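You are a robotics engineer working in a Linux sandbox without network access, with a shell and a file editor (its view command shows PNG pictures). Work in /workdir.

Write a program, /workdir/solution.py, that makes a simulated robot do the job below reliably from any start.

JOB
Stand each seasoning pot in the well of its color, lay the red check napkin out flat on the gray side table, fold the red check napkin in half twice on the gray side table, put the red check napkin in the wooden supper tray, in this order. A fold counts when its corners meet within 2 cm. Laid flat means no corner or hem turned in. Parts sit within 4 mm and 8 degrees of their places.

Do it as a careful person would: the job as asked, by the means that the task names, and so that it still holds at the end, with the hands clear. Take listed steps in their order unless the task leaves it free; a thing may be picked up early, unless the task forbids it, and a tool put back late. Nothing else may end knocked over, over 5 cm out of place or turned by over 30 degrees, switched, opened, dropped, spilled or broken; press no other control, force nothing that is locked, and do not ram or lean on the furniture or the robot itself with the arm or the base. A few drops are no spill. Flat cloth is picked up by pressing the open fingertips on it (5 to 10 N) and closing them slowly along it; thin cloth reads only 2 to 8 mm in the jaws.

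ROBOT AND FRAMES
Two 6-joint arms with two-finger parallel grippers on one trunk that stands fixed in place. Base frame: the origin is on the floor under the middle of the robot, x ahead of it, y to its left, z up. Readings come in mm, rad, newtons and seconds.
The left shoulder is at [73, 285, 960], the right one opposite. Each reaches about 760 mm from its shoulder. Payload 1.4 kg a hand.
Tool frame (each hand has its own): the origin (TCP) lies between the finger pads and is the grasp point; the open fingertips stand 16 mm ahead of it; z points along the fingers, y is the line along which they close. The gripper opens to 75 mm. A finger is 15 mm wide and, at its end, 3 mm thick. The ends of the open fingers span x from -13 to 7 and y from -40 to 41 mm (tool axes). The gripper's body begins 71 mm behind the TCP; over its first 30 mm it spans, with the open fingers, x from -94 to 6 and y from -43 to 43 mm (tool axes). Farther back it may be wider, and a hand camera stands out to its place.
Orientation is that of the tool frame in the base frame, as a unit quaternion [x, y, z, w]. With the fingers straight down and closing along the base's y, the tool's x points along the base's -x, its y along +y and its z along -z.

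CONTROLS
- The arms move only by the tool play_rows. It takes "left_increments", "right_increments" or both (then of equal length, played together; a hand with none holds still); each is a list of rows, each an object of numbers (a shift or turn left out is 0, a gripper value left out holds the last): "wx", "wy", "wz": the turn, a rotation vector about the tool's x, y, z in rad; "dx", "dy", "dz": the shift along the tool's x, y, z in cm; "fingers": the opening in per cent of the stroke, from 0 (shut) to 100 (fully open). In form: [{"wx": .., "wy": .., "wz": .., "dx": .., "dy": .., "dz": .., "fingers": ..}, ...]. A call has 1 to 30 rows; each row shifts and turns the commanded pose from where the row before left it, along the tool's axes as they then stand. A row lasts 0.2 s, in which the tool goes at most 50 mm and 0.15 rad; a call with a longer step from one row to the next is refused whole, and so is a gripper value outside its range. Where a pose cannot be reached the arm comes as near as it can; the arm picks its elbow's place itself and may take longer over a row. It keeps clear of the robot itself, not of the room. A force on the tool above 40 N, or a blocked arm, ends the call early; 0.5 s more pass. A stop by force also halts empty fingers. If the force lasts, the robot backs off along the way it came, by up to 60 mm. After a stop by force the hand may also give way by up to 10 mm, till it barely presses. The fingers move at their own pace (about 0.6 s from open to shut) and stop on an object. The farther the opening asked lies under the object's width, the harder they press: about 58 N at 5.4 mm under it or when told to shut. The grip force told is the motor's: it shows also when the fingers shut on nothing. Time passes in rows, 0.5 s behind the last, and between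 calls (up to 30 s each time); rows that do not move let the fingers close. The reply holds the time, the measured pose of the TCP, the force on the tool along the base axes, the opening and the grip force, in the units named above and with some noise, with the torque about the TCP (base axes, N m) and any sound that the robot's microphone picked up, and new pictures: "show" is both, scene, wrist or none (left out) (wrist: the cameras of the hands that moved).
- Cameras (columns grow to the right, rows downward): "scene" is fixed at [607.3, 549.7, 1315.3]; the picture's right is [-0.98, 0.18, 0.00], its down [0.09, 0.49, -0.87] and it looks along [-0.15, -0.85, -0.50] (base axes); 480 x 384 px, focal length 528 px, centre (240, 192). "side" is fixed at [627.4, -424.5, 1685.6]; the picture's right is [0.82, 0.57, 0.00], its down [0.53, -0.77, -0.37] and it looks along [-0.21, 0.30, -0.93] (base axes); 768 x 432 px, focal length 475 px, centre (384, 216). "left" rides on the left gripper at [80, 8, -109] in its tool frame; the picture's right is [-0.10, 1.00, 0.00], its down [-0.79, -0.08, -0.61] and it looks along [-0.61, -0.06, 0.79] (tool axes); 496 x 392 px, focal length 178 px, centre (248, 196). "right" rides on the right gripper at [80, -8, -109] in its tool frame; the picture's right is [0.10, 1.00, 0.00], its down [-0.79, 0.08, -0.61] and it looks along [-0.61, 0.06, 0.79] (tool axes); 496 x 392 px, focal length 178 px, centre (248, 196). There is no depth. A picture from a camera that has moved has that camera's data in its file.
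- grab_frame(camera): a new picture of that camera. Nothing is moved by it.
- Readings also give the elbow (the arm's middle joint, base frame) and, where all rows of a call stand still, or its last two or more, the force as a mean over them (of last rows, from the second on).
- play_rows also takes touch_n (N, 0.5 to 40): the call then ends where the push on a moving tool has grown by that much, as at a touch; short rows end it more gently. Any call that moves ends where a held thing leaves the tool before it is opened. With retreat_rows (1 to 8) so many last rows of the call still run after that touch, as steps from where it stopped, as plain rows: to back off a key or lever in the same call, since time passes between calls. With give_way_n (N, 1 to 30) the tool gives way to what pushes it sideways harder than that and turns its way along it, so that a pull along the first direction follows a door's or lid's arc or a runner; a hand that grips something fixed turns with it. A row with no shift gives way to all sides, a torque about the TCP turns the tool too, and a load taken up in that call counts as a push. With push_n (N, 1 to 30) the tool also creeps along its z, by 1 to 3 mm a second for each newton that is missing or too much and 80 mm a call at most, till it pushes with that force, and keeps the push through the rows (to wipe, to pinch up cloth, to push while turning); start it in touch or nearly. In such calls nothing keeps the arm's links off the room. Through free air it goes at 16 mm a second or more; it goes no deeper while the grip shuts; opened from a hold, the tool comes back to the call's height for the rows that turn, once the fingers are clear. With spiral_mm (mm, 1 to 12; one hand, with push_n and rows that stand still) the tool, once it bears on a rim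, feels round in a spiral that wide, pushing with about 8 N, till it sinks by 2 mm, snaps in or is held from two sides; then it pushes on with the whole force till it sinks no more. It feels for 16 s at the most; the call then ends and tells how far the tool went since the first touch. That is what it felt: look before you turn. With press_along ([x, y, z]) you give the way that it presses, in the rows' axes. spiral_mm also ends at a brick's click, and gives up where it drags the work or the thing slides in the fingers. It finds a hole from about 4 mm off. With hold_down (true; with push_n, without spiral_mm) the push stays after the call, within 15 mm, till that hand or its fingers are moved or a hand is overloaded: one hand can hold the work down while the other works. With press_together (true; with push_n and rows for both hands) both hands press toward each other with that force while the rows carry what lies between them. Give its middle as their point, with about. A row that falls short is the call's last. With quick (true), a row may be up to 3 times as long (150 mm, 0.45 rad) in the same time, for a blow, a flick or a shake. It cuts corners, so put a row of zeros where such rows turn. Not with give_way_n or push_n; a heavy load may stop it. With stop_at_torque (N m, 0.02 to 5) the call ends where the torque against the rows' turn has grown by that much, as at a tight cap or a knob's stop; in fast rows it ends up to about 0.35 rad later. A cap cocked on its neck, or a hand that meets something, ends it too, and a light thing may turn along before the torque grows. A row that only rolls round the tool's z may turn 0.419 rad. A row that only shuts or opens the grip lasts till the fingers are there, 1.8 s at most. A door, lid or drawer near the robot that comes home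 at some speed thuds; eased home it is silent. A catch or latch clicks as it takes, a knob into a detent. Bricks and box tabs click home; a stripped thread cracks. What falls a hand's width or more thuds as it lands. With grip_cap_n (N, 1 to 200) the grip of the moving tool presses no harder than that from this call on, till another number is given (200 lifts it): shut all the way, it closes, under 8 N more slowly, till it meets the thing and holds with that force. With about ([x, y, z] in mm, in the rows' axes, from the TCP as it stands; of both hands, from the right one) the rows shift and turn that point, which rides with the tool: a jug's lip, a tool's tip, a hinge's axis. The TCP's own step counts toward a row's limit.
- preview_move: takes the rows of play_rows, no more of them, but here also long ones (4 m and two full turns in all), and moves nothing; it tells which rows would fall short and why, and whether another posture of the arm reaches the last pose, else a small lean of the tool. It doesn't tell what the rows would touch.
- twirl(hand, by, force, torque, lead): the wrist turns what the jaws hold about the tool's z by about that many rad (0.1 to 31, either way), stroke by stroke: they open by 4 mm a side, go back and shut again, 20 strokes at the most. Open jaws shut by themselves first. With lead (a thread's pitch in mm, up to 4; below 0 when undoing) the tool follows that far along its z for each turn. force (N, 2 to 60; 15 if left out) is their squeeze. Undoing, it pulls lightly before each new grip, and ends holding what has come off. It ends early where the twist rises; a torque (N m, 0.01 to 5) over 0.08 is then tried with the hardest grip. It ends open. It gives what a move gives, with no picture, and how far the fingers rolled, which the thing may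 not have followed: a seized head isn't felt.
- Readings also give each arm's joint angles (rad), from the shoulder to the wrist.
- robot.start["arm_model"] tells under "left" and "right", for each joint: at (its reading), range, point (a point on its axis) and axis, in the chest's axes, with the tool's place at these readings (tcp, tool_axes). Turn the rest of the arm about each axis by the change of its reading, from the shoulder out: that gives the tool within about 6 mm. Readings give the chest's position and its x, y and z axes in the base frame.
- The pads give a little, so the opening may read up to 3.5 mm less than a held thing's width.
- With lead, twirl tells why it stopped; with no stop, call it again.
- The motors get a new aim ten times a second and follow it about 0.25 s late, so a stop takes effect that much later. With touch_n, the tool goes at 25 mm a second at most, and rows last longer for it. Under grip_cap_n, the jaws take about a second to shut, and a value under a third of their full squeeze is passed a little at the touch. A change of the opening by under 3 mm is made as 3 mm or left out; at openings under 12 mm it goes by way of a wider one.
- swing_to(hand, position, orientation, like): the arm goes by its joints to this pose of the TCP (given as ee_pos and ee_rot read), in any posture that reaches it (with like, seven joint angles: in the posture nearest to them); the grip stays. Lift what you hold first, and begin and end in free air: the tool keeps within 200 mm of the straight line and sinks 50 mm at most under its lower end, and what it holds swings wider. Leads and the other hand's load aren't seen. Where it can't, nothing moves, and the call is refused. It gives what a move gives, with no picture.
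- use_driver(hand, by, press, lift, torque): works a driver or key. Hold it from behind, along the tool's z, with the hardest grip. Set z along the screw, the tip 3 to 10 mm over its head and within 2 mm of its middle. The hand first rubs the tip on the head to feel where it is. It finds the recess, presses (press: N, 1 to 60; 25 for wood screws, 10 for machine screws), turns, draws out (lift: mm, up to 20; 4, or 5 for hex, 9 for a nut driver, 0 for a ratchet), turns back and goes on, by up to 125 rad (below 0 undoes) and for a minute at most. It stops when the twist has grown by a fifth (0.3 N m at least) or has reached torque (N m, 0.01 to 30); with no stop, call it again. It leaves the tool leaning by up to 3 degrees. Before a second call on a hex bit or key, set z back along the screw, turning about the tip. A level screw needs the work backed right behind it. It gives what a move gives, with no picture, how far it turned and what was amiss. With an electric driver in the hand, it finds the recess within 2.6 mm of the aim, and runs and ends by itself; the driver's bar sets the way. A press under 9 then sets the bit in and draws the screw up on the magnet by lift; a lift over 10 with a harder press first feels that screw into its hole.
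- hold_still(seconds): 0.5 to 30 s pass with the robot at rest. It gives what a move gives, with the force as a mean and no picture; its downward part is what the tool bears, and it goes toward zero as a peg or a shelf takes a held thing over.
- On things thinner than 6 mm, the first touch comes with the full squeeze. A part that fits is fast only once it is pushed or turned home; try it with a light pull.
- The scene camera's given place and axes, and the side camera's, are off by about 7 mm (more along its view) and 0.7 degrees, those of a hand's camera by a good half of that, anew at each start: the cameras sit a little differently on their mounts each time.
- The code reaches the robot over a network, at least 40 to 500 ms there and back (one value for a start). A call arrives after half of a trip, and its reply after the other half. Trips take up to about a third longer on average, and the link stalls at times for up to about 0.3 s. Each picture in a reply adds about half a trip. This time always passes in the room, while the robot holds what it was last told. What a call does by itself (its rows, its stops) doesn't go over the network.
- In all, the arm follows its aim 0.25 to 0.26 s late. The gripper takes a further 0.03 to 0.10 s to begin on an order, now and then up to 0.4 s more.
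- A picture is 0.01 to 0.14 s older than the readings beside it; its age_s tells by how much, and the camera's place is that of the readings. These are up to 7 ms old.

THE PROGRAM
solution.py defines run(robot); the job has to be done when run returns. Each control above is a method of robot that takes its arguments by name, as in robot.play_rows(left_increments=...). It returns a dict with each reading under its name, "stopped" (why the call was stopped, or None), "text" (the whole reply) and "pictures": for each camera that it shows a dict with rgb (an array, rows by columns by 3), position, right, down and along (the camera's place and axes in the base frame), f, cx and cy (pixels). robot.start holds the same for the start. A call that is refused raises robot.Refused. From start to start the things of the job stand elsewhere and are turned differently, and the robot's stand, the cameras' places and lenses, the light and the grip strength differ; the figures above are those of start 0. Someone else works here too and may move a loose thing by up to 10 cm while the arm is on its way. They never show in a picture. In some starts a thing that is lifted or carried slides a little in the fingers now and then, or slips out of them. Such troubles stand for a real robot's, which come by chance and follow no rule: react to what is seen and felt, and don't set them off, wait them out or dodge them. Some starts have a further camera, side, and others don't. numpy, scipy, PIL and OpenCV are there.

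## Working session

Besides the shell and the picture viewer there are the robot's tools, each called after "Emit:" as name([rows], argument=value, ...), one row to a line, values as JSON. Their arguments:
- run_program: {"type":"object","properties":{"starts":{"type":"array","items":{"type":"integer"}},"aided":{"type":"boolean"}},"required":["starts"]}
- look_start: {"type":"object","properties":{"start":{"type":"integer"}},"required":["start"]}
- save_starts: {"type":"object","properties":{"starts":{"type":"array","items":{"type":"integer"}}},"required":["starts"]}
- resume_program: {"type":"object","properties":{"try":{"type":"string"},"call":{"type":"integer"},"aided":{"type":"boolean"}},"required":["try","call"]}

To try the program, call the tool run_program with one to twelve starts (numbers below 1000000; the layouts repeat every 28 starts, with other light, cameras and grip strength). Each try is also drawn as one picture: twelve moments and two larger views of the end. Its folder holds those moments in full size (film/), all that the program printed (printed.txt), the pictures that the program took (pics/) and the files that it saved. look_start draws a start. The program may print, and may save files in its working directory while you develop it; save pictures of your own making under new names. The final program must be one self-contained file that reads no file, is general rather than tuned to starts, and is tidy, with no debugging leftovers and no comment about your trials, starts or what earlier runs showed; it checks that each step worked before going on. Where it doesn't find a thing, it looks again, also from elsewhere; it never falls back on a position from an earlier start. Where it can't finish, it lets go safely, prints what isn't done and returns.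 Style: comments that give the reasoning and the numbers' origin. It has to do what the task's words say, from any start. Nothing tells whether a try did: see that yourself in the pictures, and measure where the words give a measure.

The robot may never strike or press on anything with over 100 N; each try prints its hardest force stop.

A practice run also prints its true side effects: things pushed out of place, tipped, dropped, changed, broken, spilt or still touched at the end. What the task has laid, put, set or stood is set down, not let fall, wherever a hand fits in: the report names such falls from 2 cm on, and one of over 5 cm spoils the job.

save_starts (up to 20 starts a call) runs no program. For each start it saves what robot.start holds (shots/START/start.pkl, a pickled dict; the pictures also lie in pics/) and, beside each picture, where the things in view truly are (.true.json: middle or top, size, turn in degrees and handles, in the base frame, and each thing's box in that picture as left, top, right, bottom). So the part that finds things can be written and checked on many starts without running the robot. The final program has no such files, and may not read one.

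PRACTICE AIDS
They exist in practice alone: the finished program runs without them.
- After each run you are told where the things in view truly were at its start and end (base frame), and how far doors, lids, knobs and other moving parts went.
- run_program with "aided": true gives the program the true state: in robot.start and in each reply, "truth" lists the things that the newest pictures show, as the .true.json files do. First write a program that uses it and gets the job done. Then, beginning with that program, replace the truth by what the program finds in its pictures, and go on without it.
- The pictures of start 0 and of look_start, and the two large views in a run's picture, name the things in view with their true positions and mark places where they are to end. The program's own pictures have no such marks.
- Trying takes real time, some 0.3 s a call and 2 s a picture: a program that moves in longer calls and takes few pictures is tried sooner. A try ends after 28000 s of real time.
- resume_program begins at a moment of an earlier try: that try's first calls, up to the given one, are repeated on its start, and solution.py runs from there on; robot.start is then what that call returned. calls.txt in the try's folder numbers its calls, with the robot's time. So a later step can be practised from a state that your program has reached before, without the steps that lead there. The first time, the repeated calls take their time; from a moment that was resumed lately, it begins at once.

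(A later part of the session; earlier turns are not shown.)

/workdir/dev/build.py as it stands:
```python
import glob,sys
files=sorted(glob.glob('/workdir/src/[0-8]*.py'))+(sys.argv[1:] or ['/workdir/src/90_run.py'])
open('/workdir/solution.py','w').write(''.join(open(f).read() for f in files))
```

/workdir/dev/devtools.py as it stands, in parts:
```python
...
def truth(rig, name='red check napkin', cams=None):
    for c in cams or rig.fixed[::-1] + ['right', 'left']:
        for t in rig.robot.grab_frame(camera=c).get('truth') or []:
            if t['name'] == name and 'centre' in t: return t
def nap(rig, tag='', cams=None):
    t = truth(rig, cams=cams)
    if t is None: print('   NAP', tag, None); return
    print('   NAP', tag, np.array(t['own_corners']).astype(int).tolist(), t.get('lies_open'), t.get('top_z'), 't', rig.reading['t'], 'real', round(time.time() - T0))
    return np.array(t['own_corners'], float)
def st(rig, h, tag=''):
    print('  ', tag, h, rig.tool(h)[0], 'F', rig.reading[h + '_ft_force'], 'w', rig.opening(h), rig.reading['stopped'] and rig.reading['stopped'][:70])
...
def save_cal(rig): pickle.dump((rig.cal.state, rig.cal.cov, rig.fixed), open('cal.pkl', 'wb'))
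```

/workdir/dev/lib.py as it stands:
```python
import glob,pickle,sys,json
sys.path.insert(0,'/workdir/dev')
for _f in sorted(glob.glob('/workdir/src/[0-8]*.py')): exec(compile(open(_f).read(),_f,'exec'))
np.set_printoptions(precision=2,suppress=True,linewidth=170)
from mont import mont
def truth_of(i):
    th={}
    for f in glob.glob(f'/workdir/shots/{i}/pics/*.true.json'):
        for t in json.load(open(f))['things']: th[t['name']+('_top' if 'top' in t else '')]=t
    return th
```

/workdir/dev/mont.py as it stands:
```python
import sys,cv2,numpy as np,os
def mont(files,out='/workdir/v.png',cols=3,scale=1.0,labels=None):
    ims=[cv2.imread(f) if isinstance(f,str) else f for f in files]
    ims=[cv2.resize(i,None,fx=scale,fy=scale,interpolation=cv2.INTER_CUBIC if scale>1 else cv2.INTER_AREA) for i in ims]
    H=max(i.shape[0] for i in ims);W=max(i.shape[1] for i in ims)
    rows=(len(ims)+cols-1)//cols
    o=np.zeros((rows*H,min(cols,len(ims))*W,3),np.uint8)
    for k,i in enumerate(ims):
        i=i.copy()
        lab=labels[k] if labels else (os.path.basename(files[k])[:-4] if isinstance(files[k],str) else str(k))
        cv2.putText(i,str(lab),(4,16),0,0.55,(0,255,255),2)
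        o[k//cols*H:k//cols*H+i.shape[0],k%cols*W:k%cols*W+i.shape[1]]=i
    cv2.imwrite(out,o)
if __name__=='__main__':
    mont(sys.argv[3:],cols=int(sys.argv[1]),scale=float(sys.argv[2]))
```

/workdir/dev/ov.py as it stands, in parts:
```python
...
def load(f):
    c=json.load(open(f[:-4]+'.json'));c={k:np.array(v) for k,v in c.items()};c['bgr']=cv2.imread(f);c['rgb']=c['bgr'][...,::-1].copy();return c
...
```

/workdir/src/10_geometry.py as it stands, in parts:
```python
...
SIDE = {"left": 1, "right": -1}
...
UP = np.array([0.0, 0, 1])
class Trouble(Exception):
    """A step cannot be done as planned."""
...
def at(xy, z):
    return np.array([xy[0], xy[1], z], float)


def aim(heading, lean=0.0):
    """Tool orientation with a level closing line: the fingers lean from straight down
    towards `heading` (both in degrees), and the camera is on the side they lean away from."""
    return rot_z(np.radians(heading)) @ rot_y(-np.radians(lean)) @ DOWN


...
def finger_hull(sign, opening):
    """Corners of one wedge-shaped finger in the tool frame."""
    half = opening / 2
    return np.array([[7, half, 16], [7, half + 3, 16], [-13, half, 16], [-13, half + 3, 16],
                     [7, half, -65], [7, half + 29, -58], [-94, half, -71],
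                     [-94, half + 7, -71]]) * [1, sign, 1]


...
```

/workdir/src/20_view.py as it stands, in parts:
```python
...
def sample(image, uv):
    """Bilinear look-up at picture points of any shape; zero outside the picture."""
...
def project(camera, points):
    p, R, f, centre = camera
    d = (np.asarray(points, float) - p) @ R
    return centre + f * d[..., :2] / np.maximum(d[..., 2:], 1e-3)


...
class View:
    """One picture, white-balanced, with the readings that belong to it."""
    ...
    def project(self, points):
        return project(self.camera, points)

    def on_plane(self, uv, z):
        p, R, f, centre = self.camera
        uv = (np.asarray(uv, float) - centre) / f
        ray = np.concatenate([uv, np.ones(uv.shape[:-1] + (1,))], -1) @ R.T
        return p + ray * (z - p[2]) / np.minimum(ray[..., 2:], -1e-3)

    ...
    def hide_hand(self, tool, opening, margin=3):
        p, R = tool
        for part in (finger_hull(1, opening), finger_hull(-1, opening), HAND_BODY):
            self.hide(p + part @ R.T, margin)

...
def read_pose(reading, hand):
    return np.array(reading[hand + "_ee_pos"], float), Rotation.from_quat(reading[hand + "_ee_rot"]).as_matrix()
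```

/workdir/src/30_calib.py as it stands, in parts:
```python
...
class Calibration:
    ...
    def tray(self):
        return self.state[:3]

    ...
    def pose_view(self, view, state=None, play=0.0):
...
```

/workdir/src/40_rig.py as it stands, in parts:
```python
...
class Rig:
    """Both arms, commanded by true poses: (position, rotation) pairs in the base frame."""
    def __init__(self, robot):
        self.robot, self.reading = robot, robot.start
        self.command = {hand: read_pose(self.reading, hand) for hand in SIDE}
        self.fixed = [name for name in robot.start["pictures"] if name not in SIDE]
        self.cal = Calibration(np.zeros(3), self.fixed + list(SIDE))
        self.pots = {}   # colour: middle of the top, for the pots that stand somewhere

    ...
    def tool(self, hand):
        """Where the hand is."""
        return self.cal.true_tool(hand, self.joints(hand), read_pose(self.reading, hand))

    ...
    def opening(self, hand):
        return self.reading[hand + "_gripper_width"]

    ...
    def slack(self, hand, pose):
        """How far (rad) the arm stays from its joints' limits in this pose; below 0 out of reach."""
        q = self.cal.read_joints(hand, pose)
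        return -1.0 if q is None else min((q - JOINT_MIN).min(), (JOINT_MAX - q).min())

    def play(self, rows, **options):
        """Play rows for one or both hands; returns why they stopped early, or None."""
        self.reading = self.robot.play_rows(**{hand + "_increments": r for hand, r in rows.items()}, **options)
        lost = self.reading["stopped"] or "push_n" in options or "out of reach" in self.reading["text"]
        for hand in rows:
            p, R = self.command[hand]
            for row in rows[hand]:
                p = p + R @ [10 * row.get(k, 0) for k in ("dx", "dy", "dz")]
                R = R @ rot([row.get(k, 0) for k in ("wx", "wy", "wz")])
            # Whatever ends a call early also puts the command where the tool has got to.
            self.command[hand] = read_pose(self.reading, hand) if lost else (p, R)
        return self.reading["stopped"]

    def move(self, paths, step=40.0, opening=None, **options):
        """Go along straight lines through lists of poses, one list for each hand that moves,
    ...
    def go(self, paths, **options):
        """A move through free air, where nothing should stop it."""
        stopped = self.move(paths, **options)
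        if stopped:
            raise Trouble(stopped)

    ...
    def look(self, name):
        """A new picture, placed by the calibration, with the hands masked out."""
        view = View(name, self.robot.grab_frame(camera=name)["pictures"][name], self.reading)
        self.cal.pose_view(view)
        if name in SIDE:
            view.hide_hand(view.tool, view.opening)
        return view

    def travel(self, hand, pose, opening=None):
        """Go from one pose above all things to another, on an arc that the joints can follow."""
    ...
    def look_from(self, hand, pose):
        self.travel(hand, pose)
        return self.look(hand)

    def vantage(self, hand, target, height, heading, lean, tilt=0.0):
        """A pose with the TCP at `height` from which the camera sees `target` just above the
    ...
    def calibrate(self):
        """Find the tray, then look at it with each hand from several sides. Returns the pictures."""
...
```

Emit:
run_program(starts=[2,6,9,15], aided=true)

```text
start 2: the program crashed; ended at 36 s after 23 calls; force stops 0; side effects: none; picture: runs/006_start2/film.png
truly, at the start (base frame, mm): white seasoning pot middle [329.0, -428.0, 768.0], turned -112.0 degrees; black seasoning pot middle [310.0, -197.0, 768.0], turned -134.0 degrees; red seasoning pot middle [338.0, -493.0, 768.0], turned 104.0 degrees; green seasoning pot middle [311.0, -328.0, 768.0], turned 124.0 degrees; red check napkin middle [563.0, -46.0, 759.0], its own corners [[503.0, -40.0, 743.0], [545.0, -116.0, 741.0], [611.0, -105.0, 741.0], [561.0, 63.0, 741.0]], 21% lying open; gray side table top [485.0, 65.0, 740.0], turned -90.0 degrees; wooden supper tray top [557.0, -380.0, 745.0], turned -90.0 degrees; wooden supper tray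 middle [530.0, -380.0, 752.0], turned -90.0 degrees; piston ring middle [420.0, 170.0, 744.0], turned -90.0 degrees; roll of ground lamb middle [510.0, 167.0, 777.0], turned -90.0 degrees; small ceramic coaster middle [510.0, 167.0, 743.0], turned 0.0 degrees; piston middle [425.0, 255.0, 757.0], turned -90.0 degrees; hand wheel middle [347.0, 285.0, 747.0], turned -90.0 degrees; stuffer barrel middle [510.0, 249.0, 782.0], turned -90.0 degrees
truly, at the end (base frame, mm): white seasoning pot middle [329.0, -428.0, 768.0], turned -112.0 degrees; black seasoning pot middle [310.0, -197.0, 768.0], turned -134.0 degrees; red seasoning pot middle [338.0, -493.0, 768.0], turned 104.0 degrees; green seasoning pot middle [311.0, -328.0, 768.0], turned 124.0 degrees; red check napkin middle [563.0, -46.0, 759.0], its own corners [[503.0, -40.0, 743.0], [545.0, -116.0, 741.0], [611.0, -105.0, 741.0], [561.0, 63.0, 741.0]], 21% lying open; gray side table top [485.0, 65.0, 740.0], turned -90.0 degrees; wooden supper tray top [557.0, -380.0, 745.0], turned -90.0 degrees; hand wheel middle [347.0, 285.0, 747.0], turned -90.0 degrees; stuffing nozzle middle [350.0, 382.0, 750.0], turned 0.0 degrees; spindle holder middle [355.0, 490.0, 755.0], turned -90.0 degrees; piston middle [425.0, 255.0, 757.0], turned -90.0 degrees; piston ring middle [420.0, 170.0, 744.0], turned -90.0 degrees; stuffer base middle [473.0, 385.0, 820.0], turned -90.0 degrees; stuffer barrel middle [510.0, 249.0, 782.0], turned -90.0 degrees; wooden supper tray middle [530.0, -380.0, 752.0], turned -90.0 degrees; roll of ground lamb middle [510.0, 167.0, 777.0], turned -90.0 degrees
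/workdir/runs/006_start2 True
right 5 7 [-0.1 -0.3 -0.1 -1.2 -1.2 -0. ] [ 534.4 -381.6   -0. ]
left 5 7 [-0.2  0.  -0.   1.4 -1.  -0.5] [ 534.  -383.3   -0. ]
Traceback (most recent call last):
  File "solution.py", line 646, in run
    print([t['centre'] for t in robot.start['truth'] if t['name']=='wooden supper tray'])
           ~^^^^^^^^^^
KeyError: 'centre'

start 6: the program crashed; ended at 34 s after 23 calls; force stops 0; side effects: none; picture: runs/006_start6/film.png
truly, at the start (base frame, mm): white seasoning pot middle [245.0, -316.0, 768.0], turned -4.0 degrees; black seasoning pot middle [294.0, -382.0, 768.0], turned 66.0 degrees; red seasoning pot middle [256.0, -237.0, 768.0], turned -7.0 degrees; green seasoning pot middle [297.0, -172.0, 768.0], turned -3.0 degrees; red check napkin middle [423.0, 13.0, 761.0], its own corners [[377.0, 27.0, 741.0], [411.0, -65.0, 741.0], [456.0, -42.0, 742.0], [459.0, 134.0, 741.0]], 21% lying open; gray side table top [435.0, 115.0, 740.0], turned -90.0 degrees; wooden supper tray top [507.0, -330.0, 745.0], turned -90.0 degrees; wooden supper tray middle [480.0, -330.0, 752.0], turned -90.0 degrees; piston ring middle [370.0, 220.0, 744.0], turned -90.0 degrees; roll of ground lamb middle [460.0, 217.0, 777.0], turned -90.0 degrees; small ceramic coaster middle [460.0, 217.0, 743.0], turned 0.0 degrees; piston middle [375.0, 305.0, 757.0], turned -90.0 degrees; stuffer barrel middle [460.0, 299.0, 782.0], turned -90.0 degrees; hand wheel middle [297.0, 335.0, 747.0], turned -90.0 degrees
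truly, at the end (base frame, mm): white seasoning pot middle [245.0, -316.0, 768.0], turned -4.0 degrees; black seasoning pot middle [294.0, -382.0, 768.0], turned 66.0 degrees; red seasoning pot middle [256.0, -237.0, 768.0], turned -7.0 degrees; green seasoning pot middle [297.0, -172.0, 768.0], turned -3.0 degrees; red check napkin middle [423.0, 13.0, 761.0], its own corners [[377.0, 27.0, 741.0], [411.0, -65.0, 741.0], [456.0, -42.0, 742.0], [459.0, 134.0, 741.0]], 21% lying open; gray side table top [435.0, 115.0, 740.0], turned -90.0 degrees; wooden supper tray top [507.0, -330.0, 745.0], turned -90.0 degrees; hand wheel middle [297.0, 335.0, 747.0], turned -90.0 degrees; piston middle [375.0, 305.0, 757.0], turned -90.0 degrees; piston ring middle [370.0, 220.0, 744.0], turned -90.0 degrees; stuffer barrel middle [460.0, 299.0, 782.0], turned -90.0 degrees; stuffer base middle [423.0, 435.0, 820.0], turned -90.0 degrees; roll of ground lamb middle [460.0, 217.0, 777.0], turned -90.0 degrees; wooden supper tray middle [480.0, -330.0, 752.0], turned -90.0 degrees; small ceramic coaster middle [460.0, 217.0, 743.0], turned 0.0 degrees; leaflet middle [579.0, 435.0, 887.0], turned -90.0 degrees
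/workdir/runs/006_start6 True
right 5 7 [-0.1 -0.5 -0.  -0.5 -0.7 -1. ] [ 484.6 -329.4    0. ]
left 5 7 [-0.2  0.1  0.1  2.8 -0.1 -2.6] [ 485.5 -333.    -0. ]
Traceback (most recent call last):
  File "solution.py", line 646, in run
    print([t['centre'] for t in robot.start['truth'] if t['name']=='wooden supper tray'])
           ~^^^^^^^^^^
KeyError: 'centre'

start 9: the program crashed; ended at 35 s after 23 calls; force stops 0; side effects: none; picture: runs/006_start9/film.png
truly, at the start (base frame, mm): white seasoning pot middle [346.0, -505.0, 768.0], turned 146.0 degrees; black seasoning pot middle [380.0, -275.0, 768.0], turned -149.0 degrees; red seasoning pot middle [338.0, -586.0, 768.0], turned 33.0 degrees; green seasoning pot middle [322.0, -404.0, 768.0], turned 15.0 degrees; red check napkin middle [538.0, -178.0, 759.0], its own corners [[482.0, -189.0, 741.0], [546.0, -257.0, 742.0], [597.0, -215.0, 755.0], [525.0, -35.0, 741.0]], 24% lying open; gray side table top [485.0, -35.0, 740.0], turned -90.0 degrees; wooden supper tray top [557.0, -480.0, 745.0], turned -90.0 degrees; piston ring middle [420.0, 70.0, 744.0], turned -90.0 degrees; hand wheel middle [347.0, 185.0, 747.0], turned -90.0 degrees; roll of ground lamb middle [510.0, 67.0, 777.0], turned -90.0 degrees; piston middle [425.0, 155.0, 757.0], turned -90.0 degrees; small ceramic coaster middle [510.0, 67.0, 743.0], turned 0.0 degrees; stuffer barrel middle [510.0, 149.0, 782.0], turned -90.0 degrees; wooden supper tray middle [530.0, -480.0, 752.0], turned -90.0 degrees; stuffing nozzle middle [350.0, 282.0, 750.0], turned 0.0 degrees
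truly, at the end (base frame, mm): white seasoning pot middle [346.0, -505.0, 768.0], turned 146.0 degrees; black seasoning pot middle [380.0, -275.0, 768.0], turned -149.0 degrees; red seasoning pot middle [338.0, -586.0, 768.0], turned 33.0 degrees; green seasoning pot middle [322.0, -404.0, 768.0], turned 15.0 degrees; red check napkin middle [538.0, -178.0, 759.0], its own corners [[482.0, -189.0, 741.0], [546.0, -257.0, 742.0], [597.0, -215.0, 755.0], [525.0, -35.0, 741.0]], 24% lying open; gray side table top [485.0, -35.0, 740.0], turned -90.0 degrees; wooden supper tray top [557.0, -480.0, 745.0], turned -90.0 degrees; spindle middle [355.0, 390.0, 784.0], turned 0.0 degrees; stuffing nozzle middle [350.0, 282.0, 750.0], turned 0.0 degrees; spindle holder middle [355.0, 390.0, 755.0], turned -90.0 degrees; brass nut middle [333.0, 457.0, 747.0], turned 0.0 degrees; hand wheel middle [347.0, 185.0, 747.0], turned -90.0 degrees; post sleeve middle [390.0, 470.0, 752.0], turned -90.0 degrees; stuffer base middle [473.0, 285.0, 820.0], turned -90.0 degrees; piston middle [425.0, 155.0, 757.0], turned -90.0 degrees; crossbar middle [443.0, 460.0, 746.0], turned -90.0 degrees
/workdir/runs/006_start9 True
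right 5 7 [ 0.2 -0.2  0.1  4.4  0.7  0.5] [ 531.3 -481.5   -0. ]
left 5 7 [-0.   0.  -0.1 -4.4 -1.2 -2.6] [ 531.1 -482.1   -0. ]
Traceback (most recent call last):
  File "solution.py", line 646, in run
    print([t['centre'] for t in robot.start['truth'] if t['name']=='wooden supper tray'])
           ~^^^^^^^^^^
KeyError: 'centre'

start 15: the program crashed; ended at 35 s after 23 calls; force stops 0; side effects: none; picture: runs/006_start15/film.png
truly, at the start (base frame, mm): white seasoning pot middle [343.0, -460.0, 768.0], turned -176.0 degrees; black seasoning pot middle [310.0, -336.0, 768.0], turned -3.0 degrees; red seasoning pot middle [344.0, -266.0, 768.0], turned 137.0 degrees; green seasoning pot middle [346.0, -399.0, 768.0], turned -94.0 degrees; red check napkin middle [526.0, -92.0, 758.0], its own corners [[478.0, -123.0, 742.0], [544.0, -177.0, 741.0], [585.0, -135.0, 741.0], [518.0, 40.0, 741.0]], 23% lying open; gray side table top [485.0, 15.0, 740.0], turned -90.0 degrees; wooden supper tray top [557.0, -430.0, 745.0], turned -90.0 degrees; piston ring middle [420.0, 120.0, 744.0], turned -90.0 degrees; roll of ground lamb middle [510.0, 117.0, 777.0], turned -90.0 degrees; hand wheel middle [347.0, 235.0, 747.0], turned -90.0 degrees; piston middle [425.0, 205.0, 757.0], turned -90.0 degrees; small ceramic coaster middle [510.0, 117.0, 743.0], turned 0.0 degrees; wooden supper tray middle [530.0, -430.0, 752.0], turned -90.0 degrees; stuffer barrel middle [510.0, 199.0, 782.0], turned -90.0 degrees; stuffing nozzle middle [350.0, 332.0, 750.0], turned 0.0 degrees; stuffer base middle [473.0, 335.0, 820.0], turned -90.0 degrees
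truly, at the end (base frame, mm): white seasoning pot middle [343.0, -460.0, 768.0], turned -176.0 degrees; black seasoning pot middle [310.0, -336.0, 768.0], turned -3.0 degrees; red seasoning pot middle [344.0, -266.0, 768.0], turned 137.0 degrees; green seasoning pot middle [346.0, -399.0, 768.0], turned -94.0 degrees; red check napkin middle [526.0, -92.0, 758.0], its own corners [[478.0, -123.0, 742.0], [544.0, -177.0, 741.0], [585.0, -135.0, 741.0], [518.0, 40.0, 741.0]], 23% lying open; gray side table top [485.0, 15.0, 740.0], turned -90.0 degrees; wooden supper tray top [557.0, -430.0, 745.0], turned -90.0 degrees; stuffing nozzle middle [350.0, 332.0, 750.0], turned 0.0 degrees; spindle middle [355.0, 440.0, 784.0], turned 0.0 degrees; hand wheel middle [347.0, 235.0, 747.0], turned -90.0 degrees; spindle holder middle [355.0, 440.0, 755.0], turned -90.0 degrees; brass nut middle [333.0, 507.0, 747.0], turned 0.0 degrees; piston middle [425.0, 205.0, 757.0], turned -90.0 degrees; stuffer base middle [473.0, 335.0, 820.0], turned -90.0 degrees; post sleeve middle [390.0, 520.0, 752.0], turned -90.0 degrees; brass nut middle [333.0, 565.0, 747.0], turned 0.0 degrees
/workdir/runs/006_start15 True
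right 5 7 [ 0.  -0.2 -0.1 -3.1 -2.7 -3.3] [ 534.8 -429.4    0. ]
left 5 7 [ 0.1 -0.  -0.   1.7  0.7 -0.6] [ 535.5 -430.5    0. ]
Traceback (most recent call last):
  File "solution.py", line 646, in run
    print([t['centre'] for t in robot.start['truth'] if t['name']=='wooden supper tray'])
           ~^^^^^^^^^^
KeyError: 'centre'
```

```bash
cd /workdir; mkdir -p cache; for s in 2 6 9 15; do cp runs/006_start$s/cal.pkl cache/$s.pkl; done
cat >> dev/devtools.py <<'EOF'
import re
START = int(re.search(r'start(\d+)', os.getcwd()).group(1))
def dev_rig(robot):
    if robot.start['t'] == 0:
        rig = Rig(robot); rig.calibrate(); save_cal(rig)
        pickle.dump((rig.cal.state, rig.cal.cov, rig.fixed), open(f'/workdir/cache/{START}.pkl', 'wb'))
        return rig
    state, cov, fixed = pickle.load(open(f'/workdir/cache/{START}.pkl', 'rb'))
    robot.start['pictures'] = {n: None for n in fixed}
    rig = Rig(robot); rig.cal.state, rig.cal.cov = state, cov
    return rig
EOF
cat > dev/e1.py <<'EOF'
def pinch(rig, h, p, R, opening=50, force=6):
    rig.travel(h, (at(p - R[:, 2] * 30, 860), R), opening=opening)
    rig.go({h: [(at(p, 790), R)]})
    rig.move({h: [(at(p, 735), R)]}, step=4, touch_n=force); st(rig, h, 'touch')
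    rig.look(h)
    rig.play({h: [{'fingers': f} for f in np.linspace(opening / .75, 0, 5)[1:]]}); st(rig, h, 'shut')
def run(robot):
    rig = dev_rig(robot)
    c = nap(rig)
    m = c.mean(0)
    for a in ((960,0,10),(870,40,10)):
        p = rig.vantage('right', m, *a)
        if p: rig.look_from('right', p)
    p = rig.vantage('right', c[2], 830, 20, 10)
    if p: rig.look_from('right', p)
    pinch(rig, 'right', c[2] + [-8, 12, 0], aim(30, 20))
    nap(rig); rig.look('right')
    for z, l, x in ((800, 20, 560), (880, 30, 520), (980, 40, 480), (1080, 55, 460), (1180, 70, 460)):
        rig.go({'right': [(np.array([x, c[2][1] + 40, z]), aim(30, l))]}, step=20); st(rig, 'right'); nap(rig, z); rig.look('scene')
    rig.look_from('left', (np.array([330, 150, 1000]), aim(-60, 45)))
EOF
python3 dev/build.py dev/devtools.py dev/e1.py; tail -3 runs/006_start2/calls.txt
```

```text
21 30.9 s play_rows
22 31.1 s grab_frame
23 36.3 s play_rows
```

Emit:
resume_program(try="006_start2", call=23, aided=true)

```text
start 2: the program crashed; ended at 45 s after 7 calls; force stops 0; side effects: none; picture: runs/007_start2/film.png
truly, at the start (base frame, mm): white seasoning pot middle [329.0, -428.0, 768.0], turned -112.0 degrees; black seasoning pot middle [310.0, -197.0, 768.0], turned -134.0 degrees; red seasoning pot middle [338.0, -493.0, 768.0], turned 104.0 degrees; green seasoning pot middle [311.0, -328.0, 768.0], turned 124.0 degrees; red check napkin middle [563.0, -46.0, 759.0], its own corners [[503.0, -40.0, 743.0], [545.0, -116.0, 741.0], [611.0, -105.0, 741.0], [561.0, 63.0, 741.0]], 21% lying open; gray side table top [485.0, 65.0, 740.0], turned -90.0 degrees; wooden supper tray top [557.0, -380.0, 745.0], turned -90.0 degrees; wooden supper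 tray middle [530.0, -380.0, 752.0], turned -90.0 degrees; piston ring middle [420.0, 170.0, 744.0], turned -90.0 degrees; roll of ground lamb middle [510.0, 167.0, 777.0], turned -90.0 degrees; small ceramic coaster middle [510.0, 167.0, 743.0], turned 0.0 degrees; piston middle [425.0, 255.0, 757.0], turned -90.0 degrees; hand wheel middle [347.0, 285.0, 747.0], turned -90.0 degrees; stuffer barrel middle [510.0, 249.0, 782.0], turned -90.0 degrees
truly, at the end (base frame, mm): white seasoning pot middle [329.0, -428.0, 768.0], turned -112.0 degrees; black seasoning pot middle [310.0, -197.0, 768.0], turned -134.0 degrees; red seasoning pot middle [338.0, -493.0, 768.0], turned 104.0 degrees; green seasoning pot middle [311.0, -328.0, 768.0], turned 124.0 degrees; red check napkin middle [563.0, -46.0, 759.0], its own corners [[503.0, -40.0, 743.0], [545.0, -116.0, 741.0], [611.0, -105.0, 741.0], [561.0, 63.0, 741.0]], 21% lying open; gray side table top [485.0, 65.0, 740.0], turned -90.0 degrees; wooden supper tray top [557.0, -380.0, 745.0], turned -90.0 degrees; wooden supper tray middle [530.0, -380.0, 752.0], turned -90.0 degrees; hand wheel middle [347.0, 285.0, 747.0], turned -90.0 degrees; stuffing nozzle middle [350.0, 382.0, 750.0], turned 0.0 degrees; roll of ground lamb middle [510.0, 167.0, 777.0], turned -90.0 degrees; small ceramic coaster middle [510.0, 167.0, 743.0], turned 0.0 degrees; spindle holder middle [355.0, 490.0, 755.0], turned -90.0 degrees; piston middle [425.0, 255.0, 757.0], turned -90.0 degrees; piston ring middle [420.0, 170.0, 744.0], turned -90.0 degrees; stuffer base middle [473.0, 385.0, 820.0], turned -90.0 degrees
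   NAP  [[503, -40, 743], [545, -116, 741], [611, -105, 741], [561, 63, 741]] 0.21 790.0 t 36.3 real 17
Traceback (most recent call last):
  File "solution.py", line 668, in run
    pinch(rig, 'right', c[2] + [-8, 12, 0], aim(30, 20))
    ~~~~~^^^^^^^^^^^^^^^^^^^^^^^^^^^^^^^^^^^^^^^^^^^^^^^
  File "solution.py", line 654, in pinch
    rig.travel(h, (at(p - R[:, 2] * 30, 860), R), opening=opening)
    ~~~~~~~~~~^^^^^^^^^^^^^^^^^^^^^^^^^^^^^^^^^^^^^^^^^^^^^^^^^^^^
  File "solution.py", line 565, in travel
    raise Trouble(f"the {hand} hand does not reach {pose[0].round()}")
<run_path>.Trouble: the right hand does not reach [594. -98. 860.]
```

```bash
cd /workdir; cat >> dev/devtools.py <<'EOF'
def lean_pose(rig, h, p, heading, lean=0, up=0):
    for l in range(lean, 90, 3):
        R = aim(heading, l)
        if min(rig.slack(h, (p, R)), rig.slack(h, (p + UP * up, R))) > 0.05: return np.array(p, float), R
    raise Trouble('no reach')
def pinch(rig, h, p, heading, lean=10, opening=50, force=6):
    p, R = lean_pose(rig, h, p, heading, lean, 50)
    print('lean', np.degrees(np.arccos(-R[2, 2])))
    p = p - R @ [6, 0, 16]
    rig.travel(h, lean_pose(rig, h, at(p - R[:, 2] * 60, 870), heading, lean), opening=opening)
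    rig.go({h: [(at(p, 795), R)]})
    rig.move({h: [(at(p, 735), R)]}, step=4, touch_n=force); st(rig, h, 'touch')
    rig.look(h)
    rig.play({h: [{'fingers': f} for f in np.linspace(opening / .75, 0, 5)[1:]]}); st(rig, h, 'shut')
EOF
cat > dev/e1.py <<'EOF'
def run(robot):
    rig = dev_rig(robot)
    c = nap(rig)
    m = c.mean(0)
    for a in ((960,0,10),(870,40,10)):
        p = rig.vantage('right', m, *a)
        if p: rig.look_from('right', p)
    p = rig.vantage('right', c[2], 830, 20, 10)
    if p: rig.look_from('right', p)
    pinch(rig, 'right', c[2] + [-8, 12, 0], 30)
    nap(rig); rig.look('right')
    for z, l, x in ((800, 20, 560), (880, 30, 520), (980, 40, 480), (1080, 55, 460), (1180, 70, 460)):
        rig.go({'right': [lean_pose(rig, 'right', np.array([x, c[2][1] + 40, z]), 30, l)]}, step=20); st(rig, 'right'); nap(rig, z); rig.look('scene')
    rig.look_from('left', (np.array([300, 200, 1000]), aim(-60, 45)))
EOF
python3 dev/build.py dev/devtools.py dev/e1.py
```

```text
(no output)
```

Emit:
resume_program(try="006_start2", call=23, aided=true)

```text
start 2: the program ran to its end; ended at 68 s after 31 calls; force stops 0; side effects: none; picture: runs/008_start2/film.png
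truly, at the start (base frame, mm): white seasoning pot middle [329.0, -428.0, 768.0], turned -112.0 degrees; black seasoning pot middle [310.0, -197.0, 768.0], turned -134.0 degrees; red seasoning pot middle [338.0, -493.0, 768.0], turned 104.0 degrees; green seasoning pot middle [311.0, -328.0, 768.0], turned 124.0 degrees; red check napkin middle [563.0, -46.0, 759.0], its own corners [[503.0, -40.0, 743.0], [545.0, -116.0, 741.0], [611.0, -105.0, 741.0], [561.0, 63.0, 741.0]], 21% lying open; gray side table top [485.0, 65.0, 740.0], turned -90.0 degrees; wooden supper tray top [557.0, -380.0, 745.0], turned -90.0 degrees; wooden supper tray middle [530.0, -380.0, 752.0], turned -90.0 degrees; piston ring middle [420.0, 170.0, 744.0], turned -90.0 degrees; roll of ground lamb middle [510.0, 167.0, 777.0], turned -90.0 degrees; small ceramic coaster middle [510.0, 167.0, 743.0], turned 0.0 degrees; piston middle [425.0, 255.0, 757.0], turned -90.0 degrees; hand wheel middle [347.0, 285.0, 747.0], turned -90.0 degrees; stuffer barrel middle [510.0, 249.0, 782.0], turned -90.0 degrees
truly, at the end (base frame, mm): white seasoning pot middle [329.0, -428.0, 768.0], turned -112.0 degrees; black seasoning pot middle [310.0, -197.0, 768.0], turned -134.0 degrees; red seasoning pot middle [338.0, -493.0, 768.0], turned 104.0 degrees; green seasoning pot middle [311.0, -328.0, 768.0], turned 124.0 degrees; red check napkin middle [563.0, -46.0, 758.0], its own corners [[503.0, -40.0, 743.0], [545.0, -116.0, 741.0], [611.0, -105.0, 741.0], [561.0, 63.0, 741.0]], 21% lying open; gray side table top [485.0, 65.0, 740.0], turned -90.0 degrees; wooden supper tray top [557.0, -380.0, 745.0], turned -90.0 degrees; hand wheel middle [347.0, 285.0, 747.0], turned -90.0 degrees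; piston ring middle [420.0, 170.0, 744.0], turned -90.0 degrees; piston middle [425.0, 255.0, 757.0], turned -90.0 degrees; stuffer barrel middle [510.0, 249.0, 782.0], turned -90.0 degrees; roll of ground lamb middle [510.0, 167.0, 777.0], turned -90.0 degrees; stuffing nozzle middle [350.0, 382.0, 750.0], turned 0.0 degrees; small ceramic coaster middle [510.0, 167.0, 743.0], turned 0.0 degrees; stuffer base middle [473.0, 385.0, 820.0], turned -90.0 degrees; spindle holder middle [355.0, 490.0, 755.0], turned -90.0 degrees
   NAP  [[503, -40, 743], [545, -116, 741], [611, -105, 741], [561, 63, 741]] 0.21 790.0 t 36.3 real 3
lean 27.999999999999996
   touch right [600.1 -96.3 791.5] F [1.0, 0.5, -0.8] w 49.9 stopped in row 3 (right hand): the force on the tool changed by as muc
   shut right [600.7 -95.9 793.1] F [-0.5, 0.5, -0.2] w 0.0 None
   NAP  [[503, -40, 743], [545, -116, 741], [611, -105, 741], [561, 63, 741]] 0.21 790.0 t 51.2 real 14
    right [560.3 -63.5 801.6] F [5.0, 3.2, -0.1] w 0.0 None
   NAP 800 [[503, -40, 743], [545, -116, 741], [611, -105, 741], [561, 63, 741]] 0.21 790.0 t 53.3 real 16
    right [521.1 -64.7 880.3] F [4.3, 2.4, -0.1] w 0.0 None
   NAP 880 [[503, -40, 743], [545, -116, 741], [611, -105, 741], [561, 63, 741]] 0.21 790.0 t 55.8 real 18
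    right [479.2 -65.5 981. ] F [4.3, 1.7, 1.2] w 0.0 None
   NAP 980 [[503, -40, 743], [545, -116, 741], [611, -105, 741], [561, 63, 741]] 0.21 790.0 t 58.5 real 20
    right [ 458.8  -66.2 1081.7] F [3.7, 1.5, 1.7] w 0.0 None
   NAP 1080 [[503, -40, 743], [545, -116, 741], [611, -105, 741], [561, 63, 741]] 0.21 790.0 t 61.1 real 22
    right [ 459.1  -67.  1180. ] F [1.3, 0.7, 1.1] w 0.0 None
   NAP 1180 [[503, -40, 743], [545, -116, 741], [611, -105, 741], [561, 63, 741]] 0.21 790.0 t 63.6 real 24
```

```bash
cd /workdir; python3 - <<'EOF'
s=open('dev/devtools.py').read()
a=s.index("    rig.move({h: [(at(p, 735), R)]}")
s=s[:a]+'''    rig.go({h: [(p + UP * 6, R)]}, step=10); st(rig, h, 'near')
    down = (-rig.tool(h)[1][2]).tolist()
    rig.play({h: [{}] * 6}, push_n=force, press_along=down); st(rig, h, 'press'); print('   tip z', tipz(rig, h), rig.reading['text'].split('chest axes')[-1][60:])
    rig.look(h)
    rig.play({h: [{'fingers': f} for f in np.linspace(opening / .75, 0, 5)[1:]]}, push_n=force, press_along=down); st(rig, h, 'shut')
def tipz(rig, h):
    p, R = rig.tool(h)
    return np.array([(p + finger_hull(s, rig.opening(h)) @ R.T)[:, 2].min() for s in (1, -1)])
'''
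s=s.replace("p = p - R @ [6, 0, 16]","p = p - R @ [6, 0, 16]; p[2] = max(p[2], 740 - (R @ [6, 0, 16])[2])")
open('dev/devtools.py','w').write(s)
EOF
python3 dev/build.py dev/devtools.py dev/e1.py; ls runs/008_start2/pics | grep png; python3 dev/mont.py 2 1.6 $(ls runs/008_start2/pics/*right.png | head -4)
```

```text
032_side.png
034_right.png
037_right.png
039_right.png
044_right.png
046_side.png
047_right.png
049_side.png
050_scene.png
052_side.png
053_scene.png
055_side.png
056_scene.png
058_side.png
059_scene.png
061_side.png
062_scene.png
064_left.png
```

Emit:
resume_program(try="006_start2", call=23, aided=true)

```text
start 2: the program ran to its end; ended at 72 s after 32 calls; force stops 0; side effects: none; picture: runs/009_start2/film.png
truly, at the start (base frame, mm): white seasoning pot middle [329.0, -428.0, 768.0], turned -112.0 degrees; black seasoning pot middle [310.0, -197.0, 768.0], turned -134.0 degrees; red seasoning pot middle [338.0, -493.0, 768.0], turned 104.0 degrees; green seasoning pot middle [311.0, -328.0, 768.0], turned 124.0 degrees; red check napkin middle [563.0, -46.0, 759.0], its own corners [[503.0, -40.0, 743.0], [545.0, -116.0, 741.0], [611.0, -105.0, 741.0], [561.0, 63.0, 741.0]], 21% lying open; gray side table top [485.0, 65.0, 740.0], turned -90.0 degrees; wooden supper tray top [557.0, -380.0, 745.0], turned -90.0 degrees; wooden supper tray middle [530.0, -380.0, 752.0], turned -90.0 degrees; piston ring middle [420.0, 170.0, 744.0], turned -90.0 degrees; roll of ground lamb middle [510.0, 167.0, 777.0], turned -90.0 degrees; small ceramic coaster middle [510.0, 167.0, 743.0], turned 0.0 degrees; piston middle [425.0, 255.0, 757.0], turned -90.0 degrees; hand wheel middle [347.0, 285.0, 747.0], turned -90.0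 degrees; stuffer barrel middle [510.0, 249.0, 782.0], turned -90.0 degrees
truly, at the end (base frame, mm): white seasoning pot middle [329.0, -428.0, 768.0], turned -112.0 degrees; black seasoning pot middle [310.0, -197.0, 768.0], turned -134.0 degrees; red seasoning pot middle [338.0, -493.0, 768.0], turned 104.0 degrees; green seasoning pot middle [311.0, -328.0, 768.0], turned 124.0 degrees; red check napkin middle [550.0, -47.0, 753.0], its own corners [[486.0, -32.0, 741.0], [540.0, -124.0, 743.0], [582.0, -111.0, 741.0], [568.0, 76.0, 741.0]], 22% lying open; gray side table top [485.0, 65.0, 740.0], turned -90.0 degrees; wooden supper tray top [557.0, -380.0, 745.0], turned -90.0 degrees; hand wheel middle [347.0, 285.0, 747.0], turned -90.0 degrees; piston ring middle [420.0, 170.0, 744.0], turned -90.0 degrees; piston middle [425.0, 255.0, 757.0], turned -90.0 degrees; stuffer barrel middle [510.0, 249.0, 782.0], turned -90.0 degrees; roll of ground lamb middle [510.0, 167.0, 777.0], turned -90.0 degrees; stuffing nozzle middle [350.0, 382.0, 750.0], turned 0.0 degrees; small ceramic coaster middle [510.0, 167.0, 743.0], turned 0.0 degrees; stuffer base middle [473.0, 385.0, 820.0], turned -90.0 degrees; spindle holder middle [355.0, 490.0, 755.0], turned -90.0 degrees
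   NAP  [[503, -40, 743], [545, -116, 741], [611, -105, 741], [561, 63, 741]] 0.21 790.0 t 36.3 real 3
lean 27.999999999999996
   near right [601.3 -95.2 767.1] F [7.1, 1.9, -1.2] w 49.9 None
   press right [603.7 -94.  762. ] F [-2.5, -1.7, 7.9] w 49.9 None
   tip z [744.7 744.6] 
   shut right [606.3 -89.8 761.3] F [0.9, 1.7, 8.6] w 0.0 None
   NAP  [[503, -45, 741], [546, -116, 741], [621, -100, 741], [561, 61, 741]] 0.21 784.0 t 54.4 real 28
    right [555.5 -69.6 791.2] F [-4.5, -3.9, -1.2] w 0.0 None
   NAP 800 [[485, -31, 741], [540, -123, 745], [568, -102, 743], [568, 76, 741]] 0.22 786.0 t 56.8 real 35
    right [517.3 -67.  871. ] F [4.5, 2.9, -0.6] w 0.0 None
   NAP 880 [[486, -32, 741], [540, -124, 743], [582, -111, 741], [568, 76, 741]] 0.22 782.0 t 59.2 real 39
    right [481.8 -64.6 970.9] F [0.4, 0.0, -1.0] w 0.0 None
   NAP 980 [[486, -32, 741], [540, -124, 743], [582, -111, 741], [568, 76, 741]] 0.22 782.0 t 62.0 real 41
    right [ 462.7  -61.  1072.8] F [-0.3, -1.9, -2.6] w 0.0 None
   NAP 1080 [[486, -32, 741], [540, -124, 743], [582, -111, 741], [568, 76, 741]] 0.22 782.0 t 64.7 real 43
    right [ 463.6  -59.7 1172.6] F [-1.4, -0.8, -2.4] w 0.0 None
   NAP 1180 [[486, -32, 741], [540, -124, 743], [582, -111, 741], [568, 76, 741]] 0.22 782.0 t 67.2 real 45
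```

View /workdir/v.png

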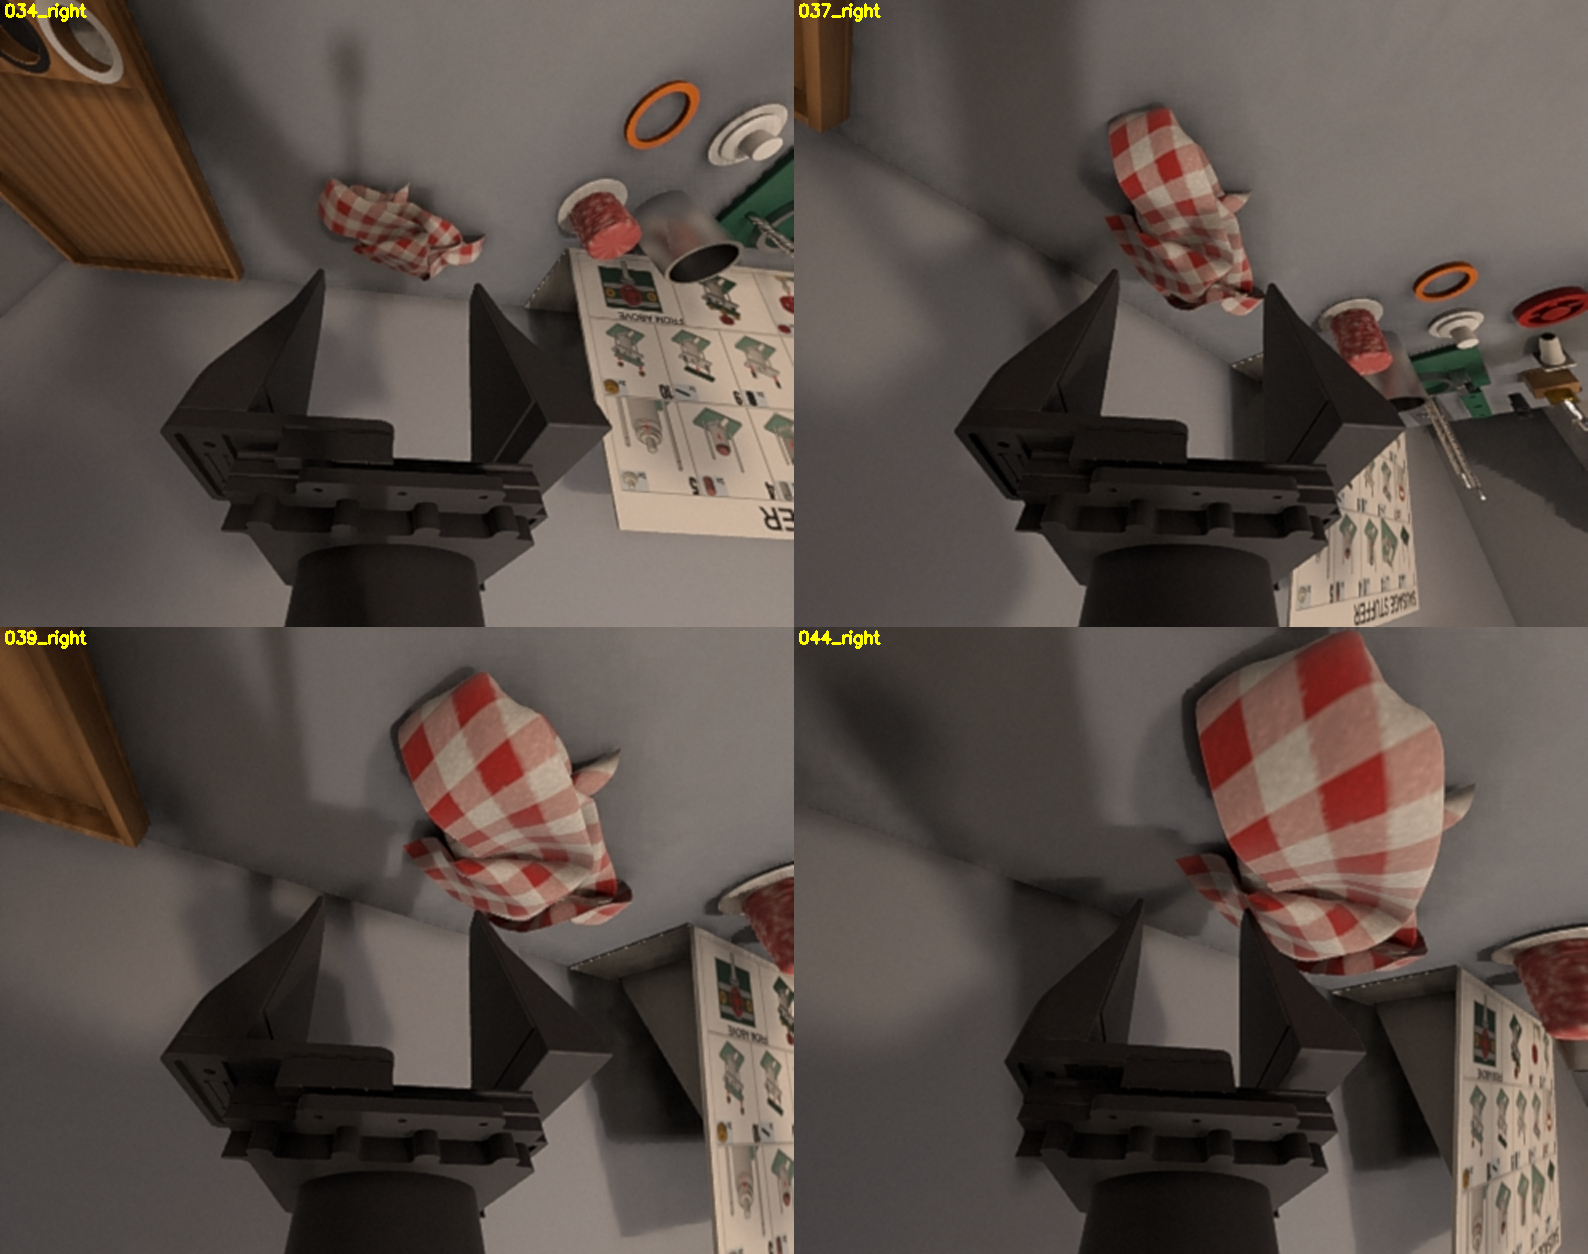

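```bash
cd /workdir; ls runs/009_start2/pics | grep png | tr '\n' ' '; python3 dev/mont.py 2 1.6 $(ls runs/009_start2/pics/*right.png | tail -2)
```

```text
032_side.png 034_right.png 037_right.png 039_right.png 045_right.png 048_side.png 049_right.png 051_side.png 052_scene.png 054_side.png 055_scene.png 057_side.png 058_scene.png 060_side.png 061_scene.png 063_side.png 064_scene.png 066_left.png 
```

View /workdir/v.png

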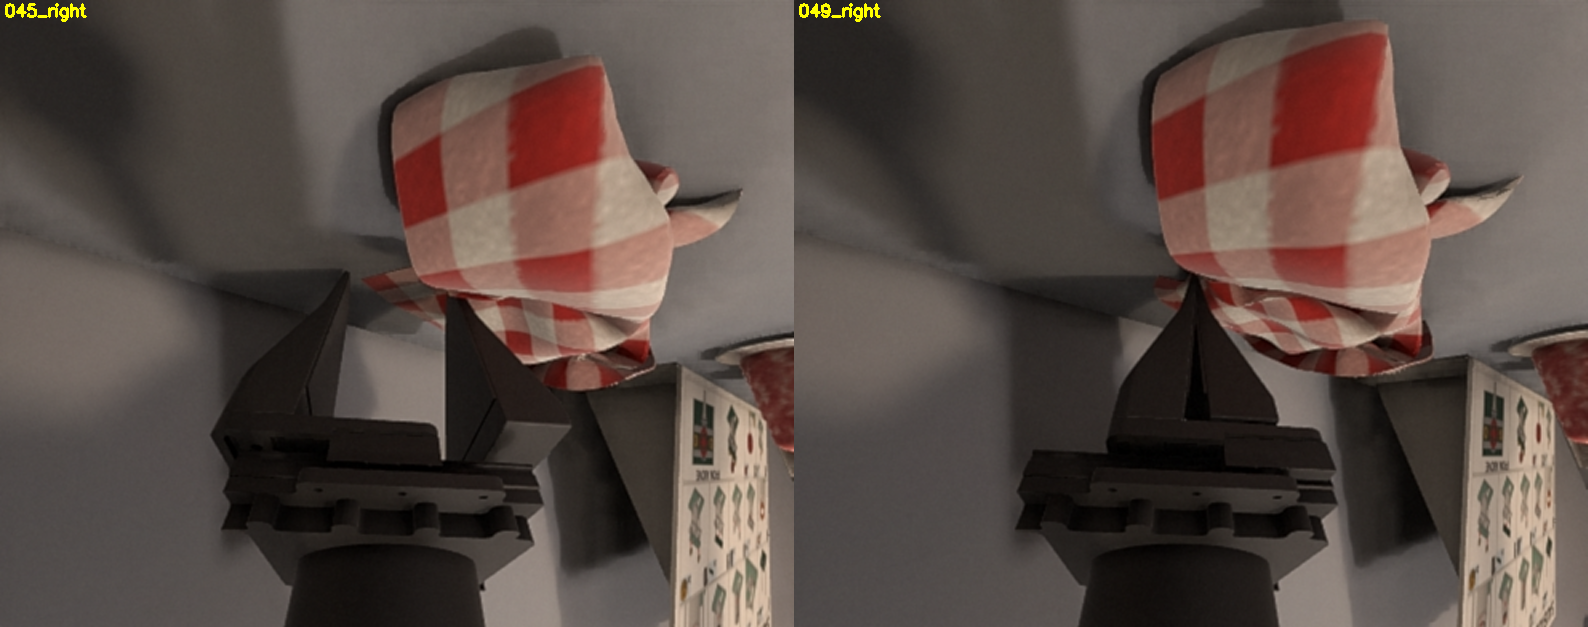

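```bash
cd /workdir; python3 - <<'EOF'
s=open('src/40_rig.py').read()
s=s.replace('''        self.fixed = [name''','''        self.unsure = set()   # hands whose command may lie off what is noted
        self.fixed = [name''')
s=s.replace('''            # Whatever ends a call early also puts the command where the tool has got to.
            self.command[hand] = read_pose(self.reading, hand) if lost else (p, R)
''','''            self.command[hand] = p, R
            # A stop or a push shifts the command by an unknown amount. The reading stands in
            # for it, and does so well once the hand has come free of what it touched.
            if lost or (hand in self.unsure and self.tool(hand)[0][2] > self.touched[hand] + 12):
                self.command[hand] = read_pose(self.reading, hand)
                self.unsure.discard(hand)
            if lost:
                self.unsure.add(hand)
                self.touched[hand] = self.tool(hand)[0][2]
''')
s=s.replace("        self.unsure = set()   # hands whose command may lie off what is noted\n","        self.touched = {}   # hand: its height when a stop or a push last shifted its command\n")
s=s.replace('''            if lost or (hand in self.unsure and self.tool(hand)[0][2] > self.touched[hand] + 12):
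                self.command[hand] = read_pose(self.reading, hand)
                self.unsure.discard(hand)
            if lost:
                self.unsure.add(hand)
                self.touched[hand] = self.tool(hand)[0][2]
''','''            height = self.tool(hand)[0][2]
            if lost or height > self.touched.get(hand, np.inf) + 8:
                self.command[hand] = read_pose(self.reading, hand)
                self.touched[hand] = height if lost else np.inf
''')
open('src/40_rig.py','w').write(s)
EOF
cat >> dev/devtools.py <<'EOF'
_look = Rig.look
_n = [0]
def _dev_look(self, name):
    g = self.robot.grab_frame(camera=name)
    view = View(name, g['pictures'][name], self.reading)
    self.cal.pose_view(view)
    if name in SIDE: view.hide_hand(view.tool, view.opening)
    _n[0] += 1
    os.makedirs('views', exist_ok=True)
    pickle.dump(dict(name=name, picture=g['pictures'][name], reading={k: v for k, v in self.reading.items() if k not in ('pictures', 'truth', 'arm_model')}, camera=view.camera, tool=getattr(view, 'tool', None),
                     tools={h: self.tool(h) for h in SIDE}, truth=g.get('truth'), tray=self.cal.tray.copy()), open(f'views/{_n[0]:03d}_{name}.pkl', 'wb'))
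    return view
Rig.look = _dev_look
EOF
cat >> dev/lib.py <<'EOF'
def load_view(f):
    d=pickle.load(open(f,'rb'));v=View(d['name'],d['picture'],d['reading']);v.camera=d['camera'];v.d=d;v.file=f
    if v.name in SIDE: v.tool=d['tool'];v.hide_hand(v.tool,v.opening)
    v.truth={t['name']:t for t in d['truth'] or [] if 'centre' in t}
    return v
def bgr(im): return np.clip(im[...,::-1],0,255).astype(np.uint8)
def ortho(v,x0,x1,y0,y1,res=1.,z=742):
    X,Y=np.meshgrid(np.arange(x1,x0,-res),np.arange(y1,y0,-res),indexing='ij')
    im=bgr(sample(v.image,v.project(np.stack([X,Y,0*X+z],-1)))*1.3).copy()
    for x in range(int(x0)//50*50+50,int(x1),50):
        for y in range(int(y0)//50*50+50,int(y1),50): cv2.circle(im,(int((y1-y)/res),int((x1-x)/res)),1,(255,255,0),-1)
        cv2.putText(im,str(x),(0,int((x1-x)/res)),0,.35,(255,255,0))
    for y in range(int(y0)//50*50+50,int(y1),50): cv2.putText(im,str(y),(int((y1-y)/res)-10,im.shape[0]-3),0,.35,(255,255,0))
    n=v.truth.get('red check napkin')
    if n:
        for i,c in enumerate(n['own_corners']):
            c=v.on_plane(v.project(np.array(c,float)),z);cv2.putText(im,str(i),(int((y1-c[1])/res)+3,int((x1-c[0])/res)),0,.4,(0,255,0));cv2.circle(im,(int((y1-c[1])/res),int((x1-c[0])/res)),2,(0,255,0),-1)
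    return im
EOF
cat > dev/e1.py <<'EOF'
def run(robot):
    rig = dev_rig(robot)
    c = nap(rig)
    m = c.mean(0)
    rig.look('side')
    p = rig.vantage('right', c[2], 830, 20, 10)
    if p: rig.look_from('right', p)
    d = np.array([np.cos(np.radians(80)), np.sin(np.radians(80)), 0])
    pinch(rig, 'right', c[2] + d * 28, 70, opening=45)
    nap(rig); rig.look('right')
    for z, l, x in ((800, 20, 600), (880, 30, 540), (980, 40, 480), (1080, 55, 460), (1180, 70, 460)):
        rig.go({'right': [lean_pose(rig, 'right', np.array([x, c[2][1] + 40, z]), 70 if z < 900 else 40, l)]}, step=20); st(rig, 'right'); nap(rig, z); rig.look('scene')
        if rig.opening('right') < .5: return
    rig.look_from('left', (np.array([300, 200, 1000]), aim(-60, 45)))
EOF
python3 dev/build.py dev/devtools.py dev/e1.py
```

```text
(no output)
```

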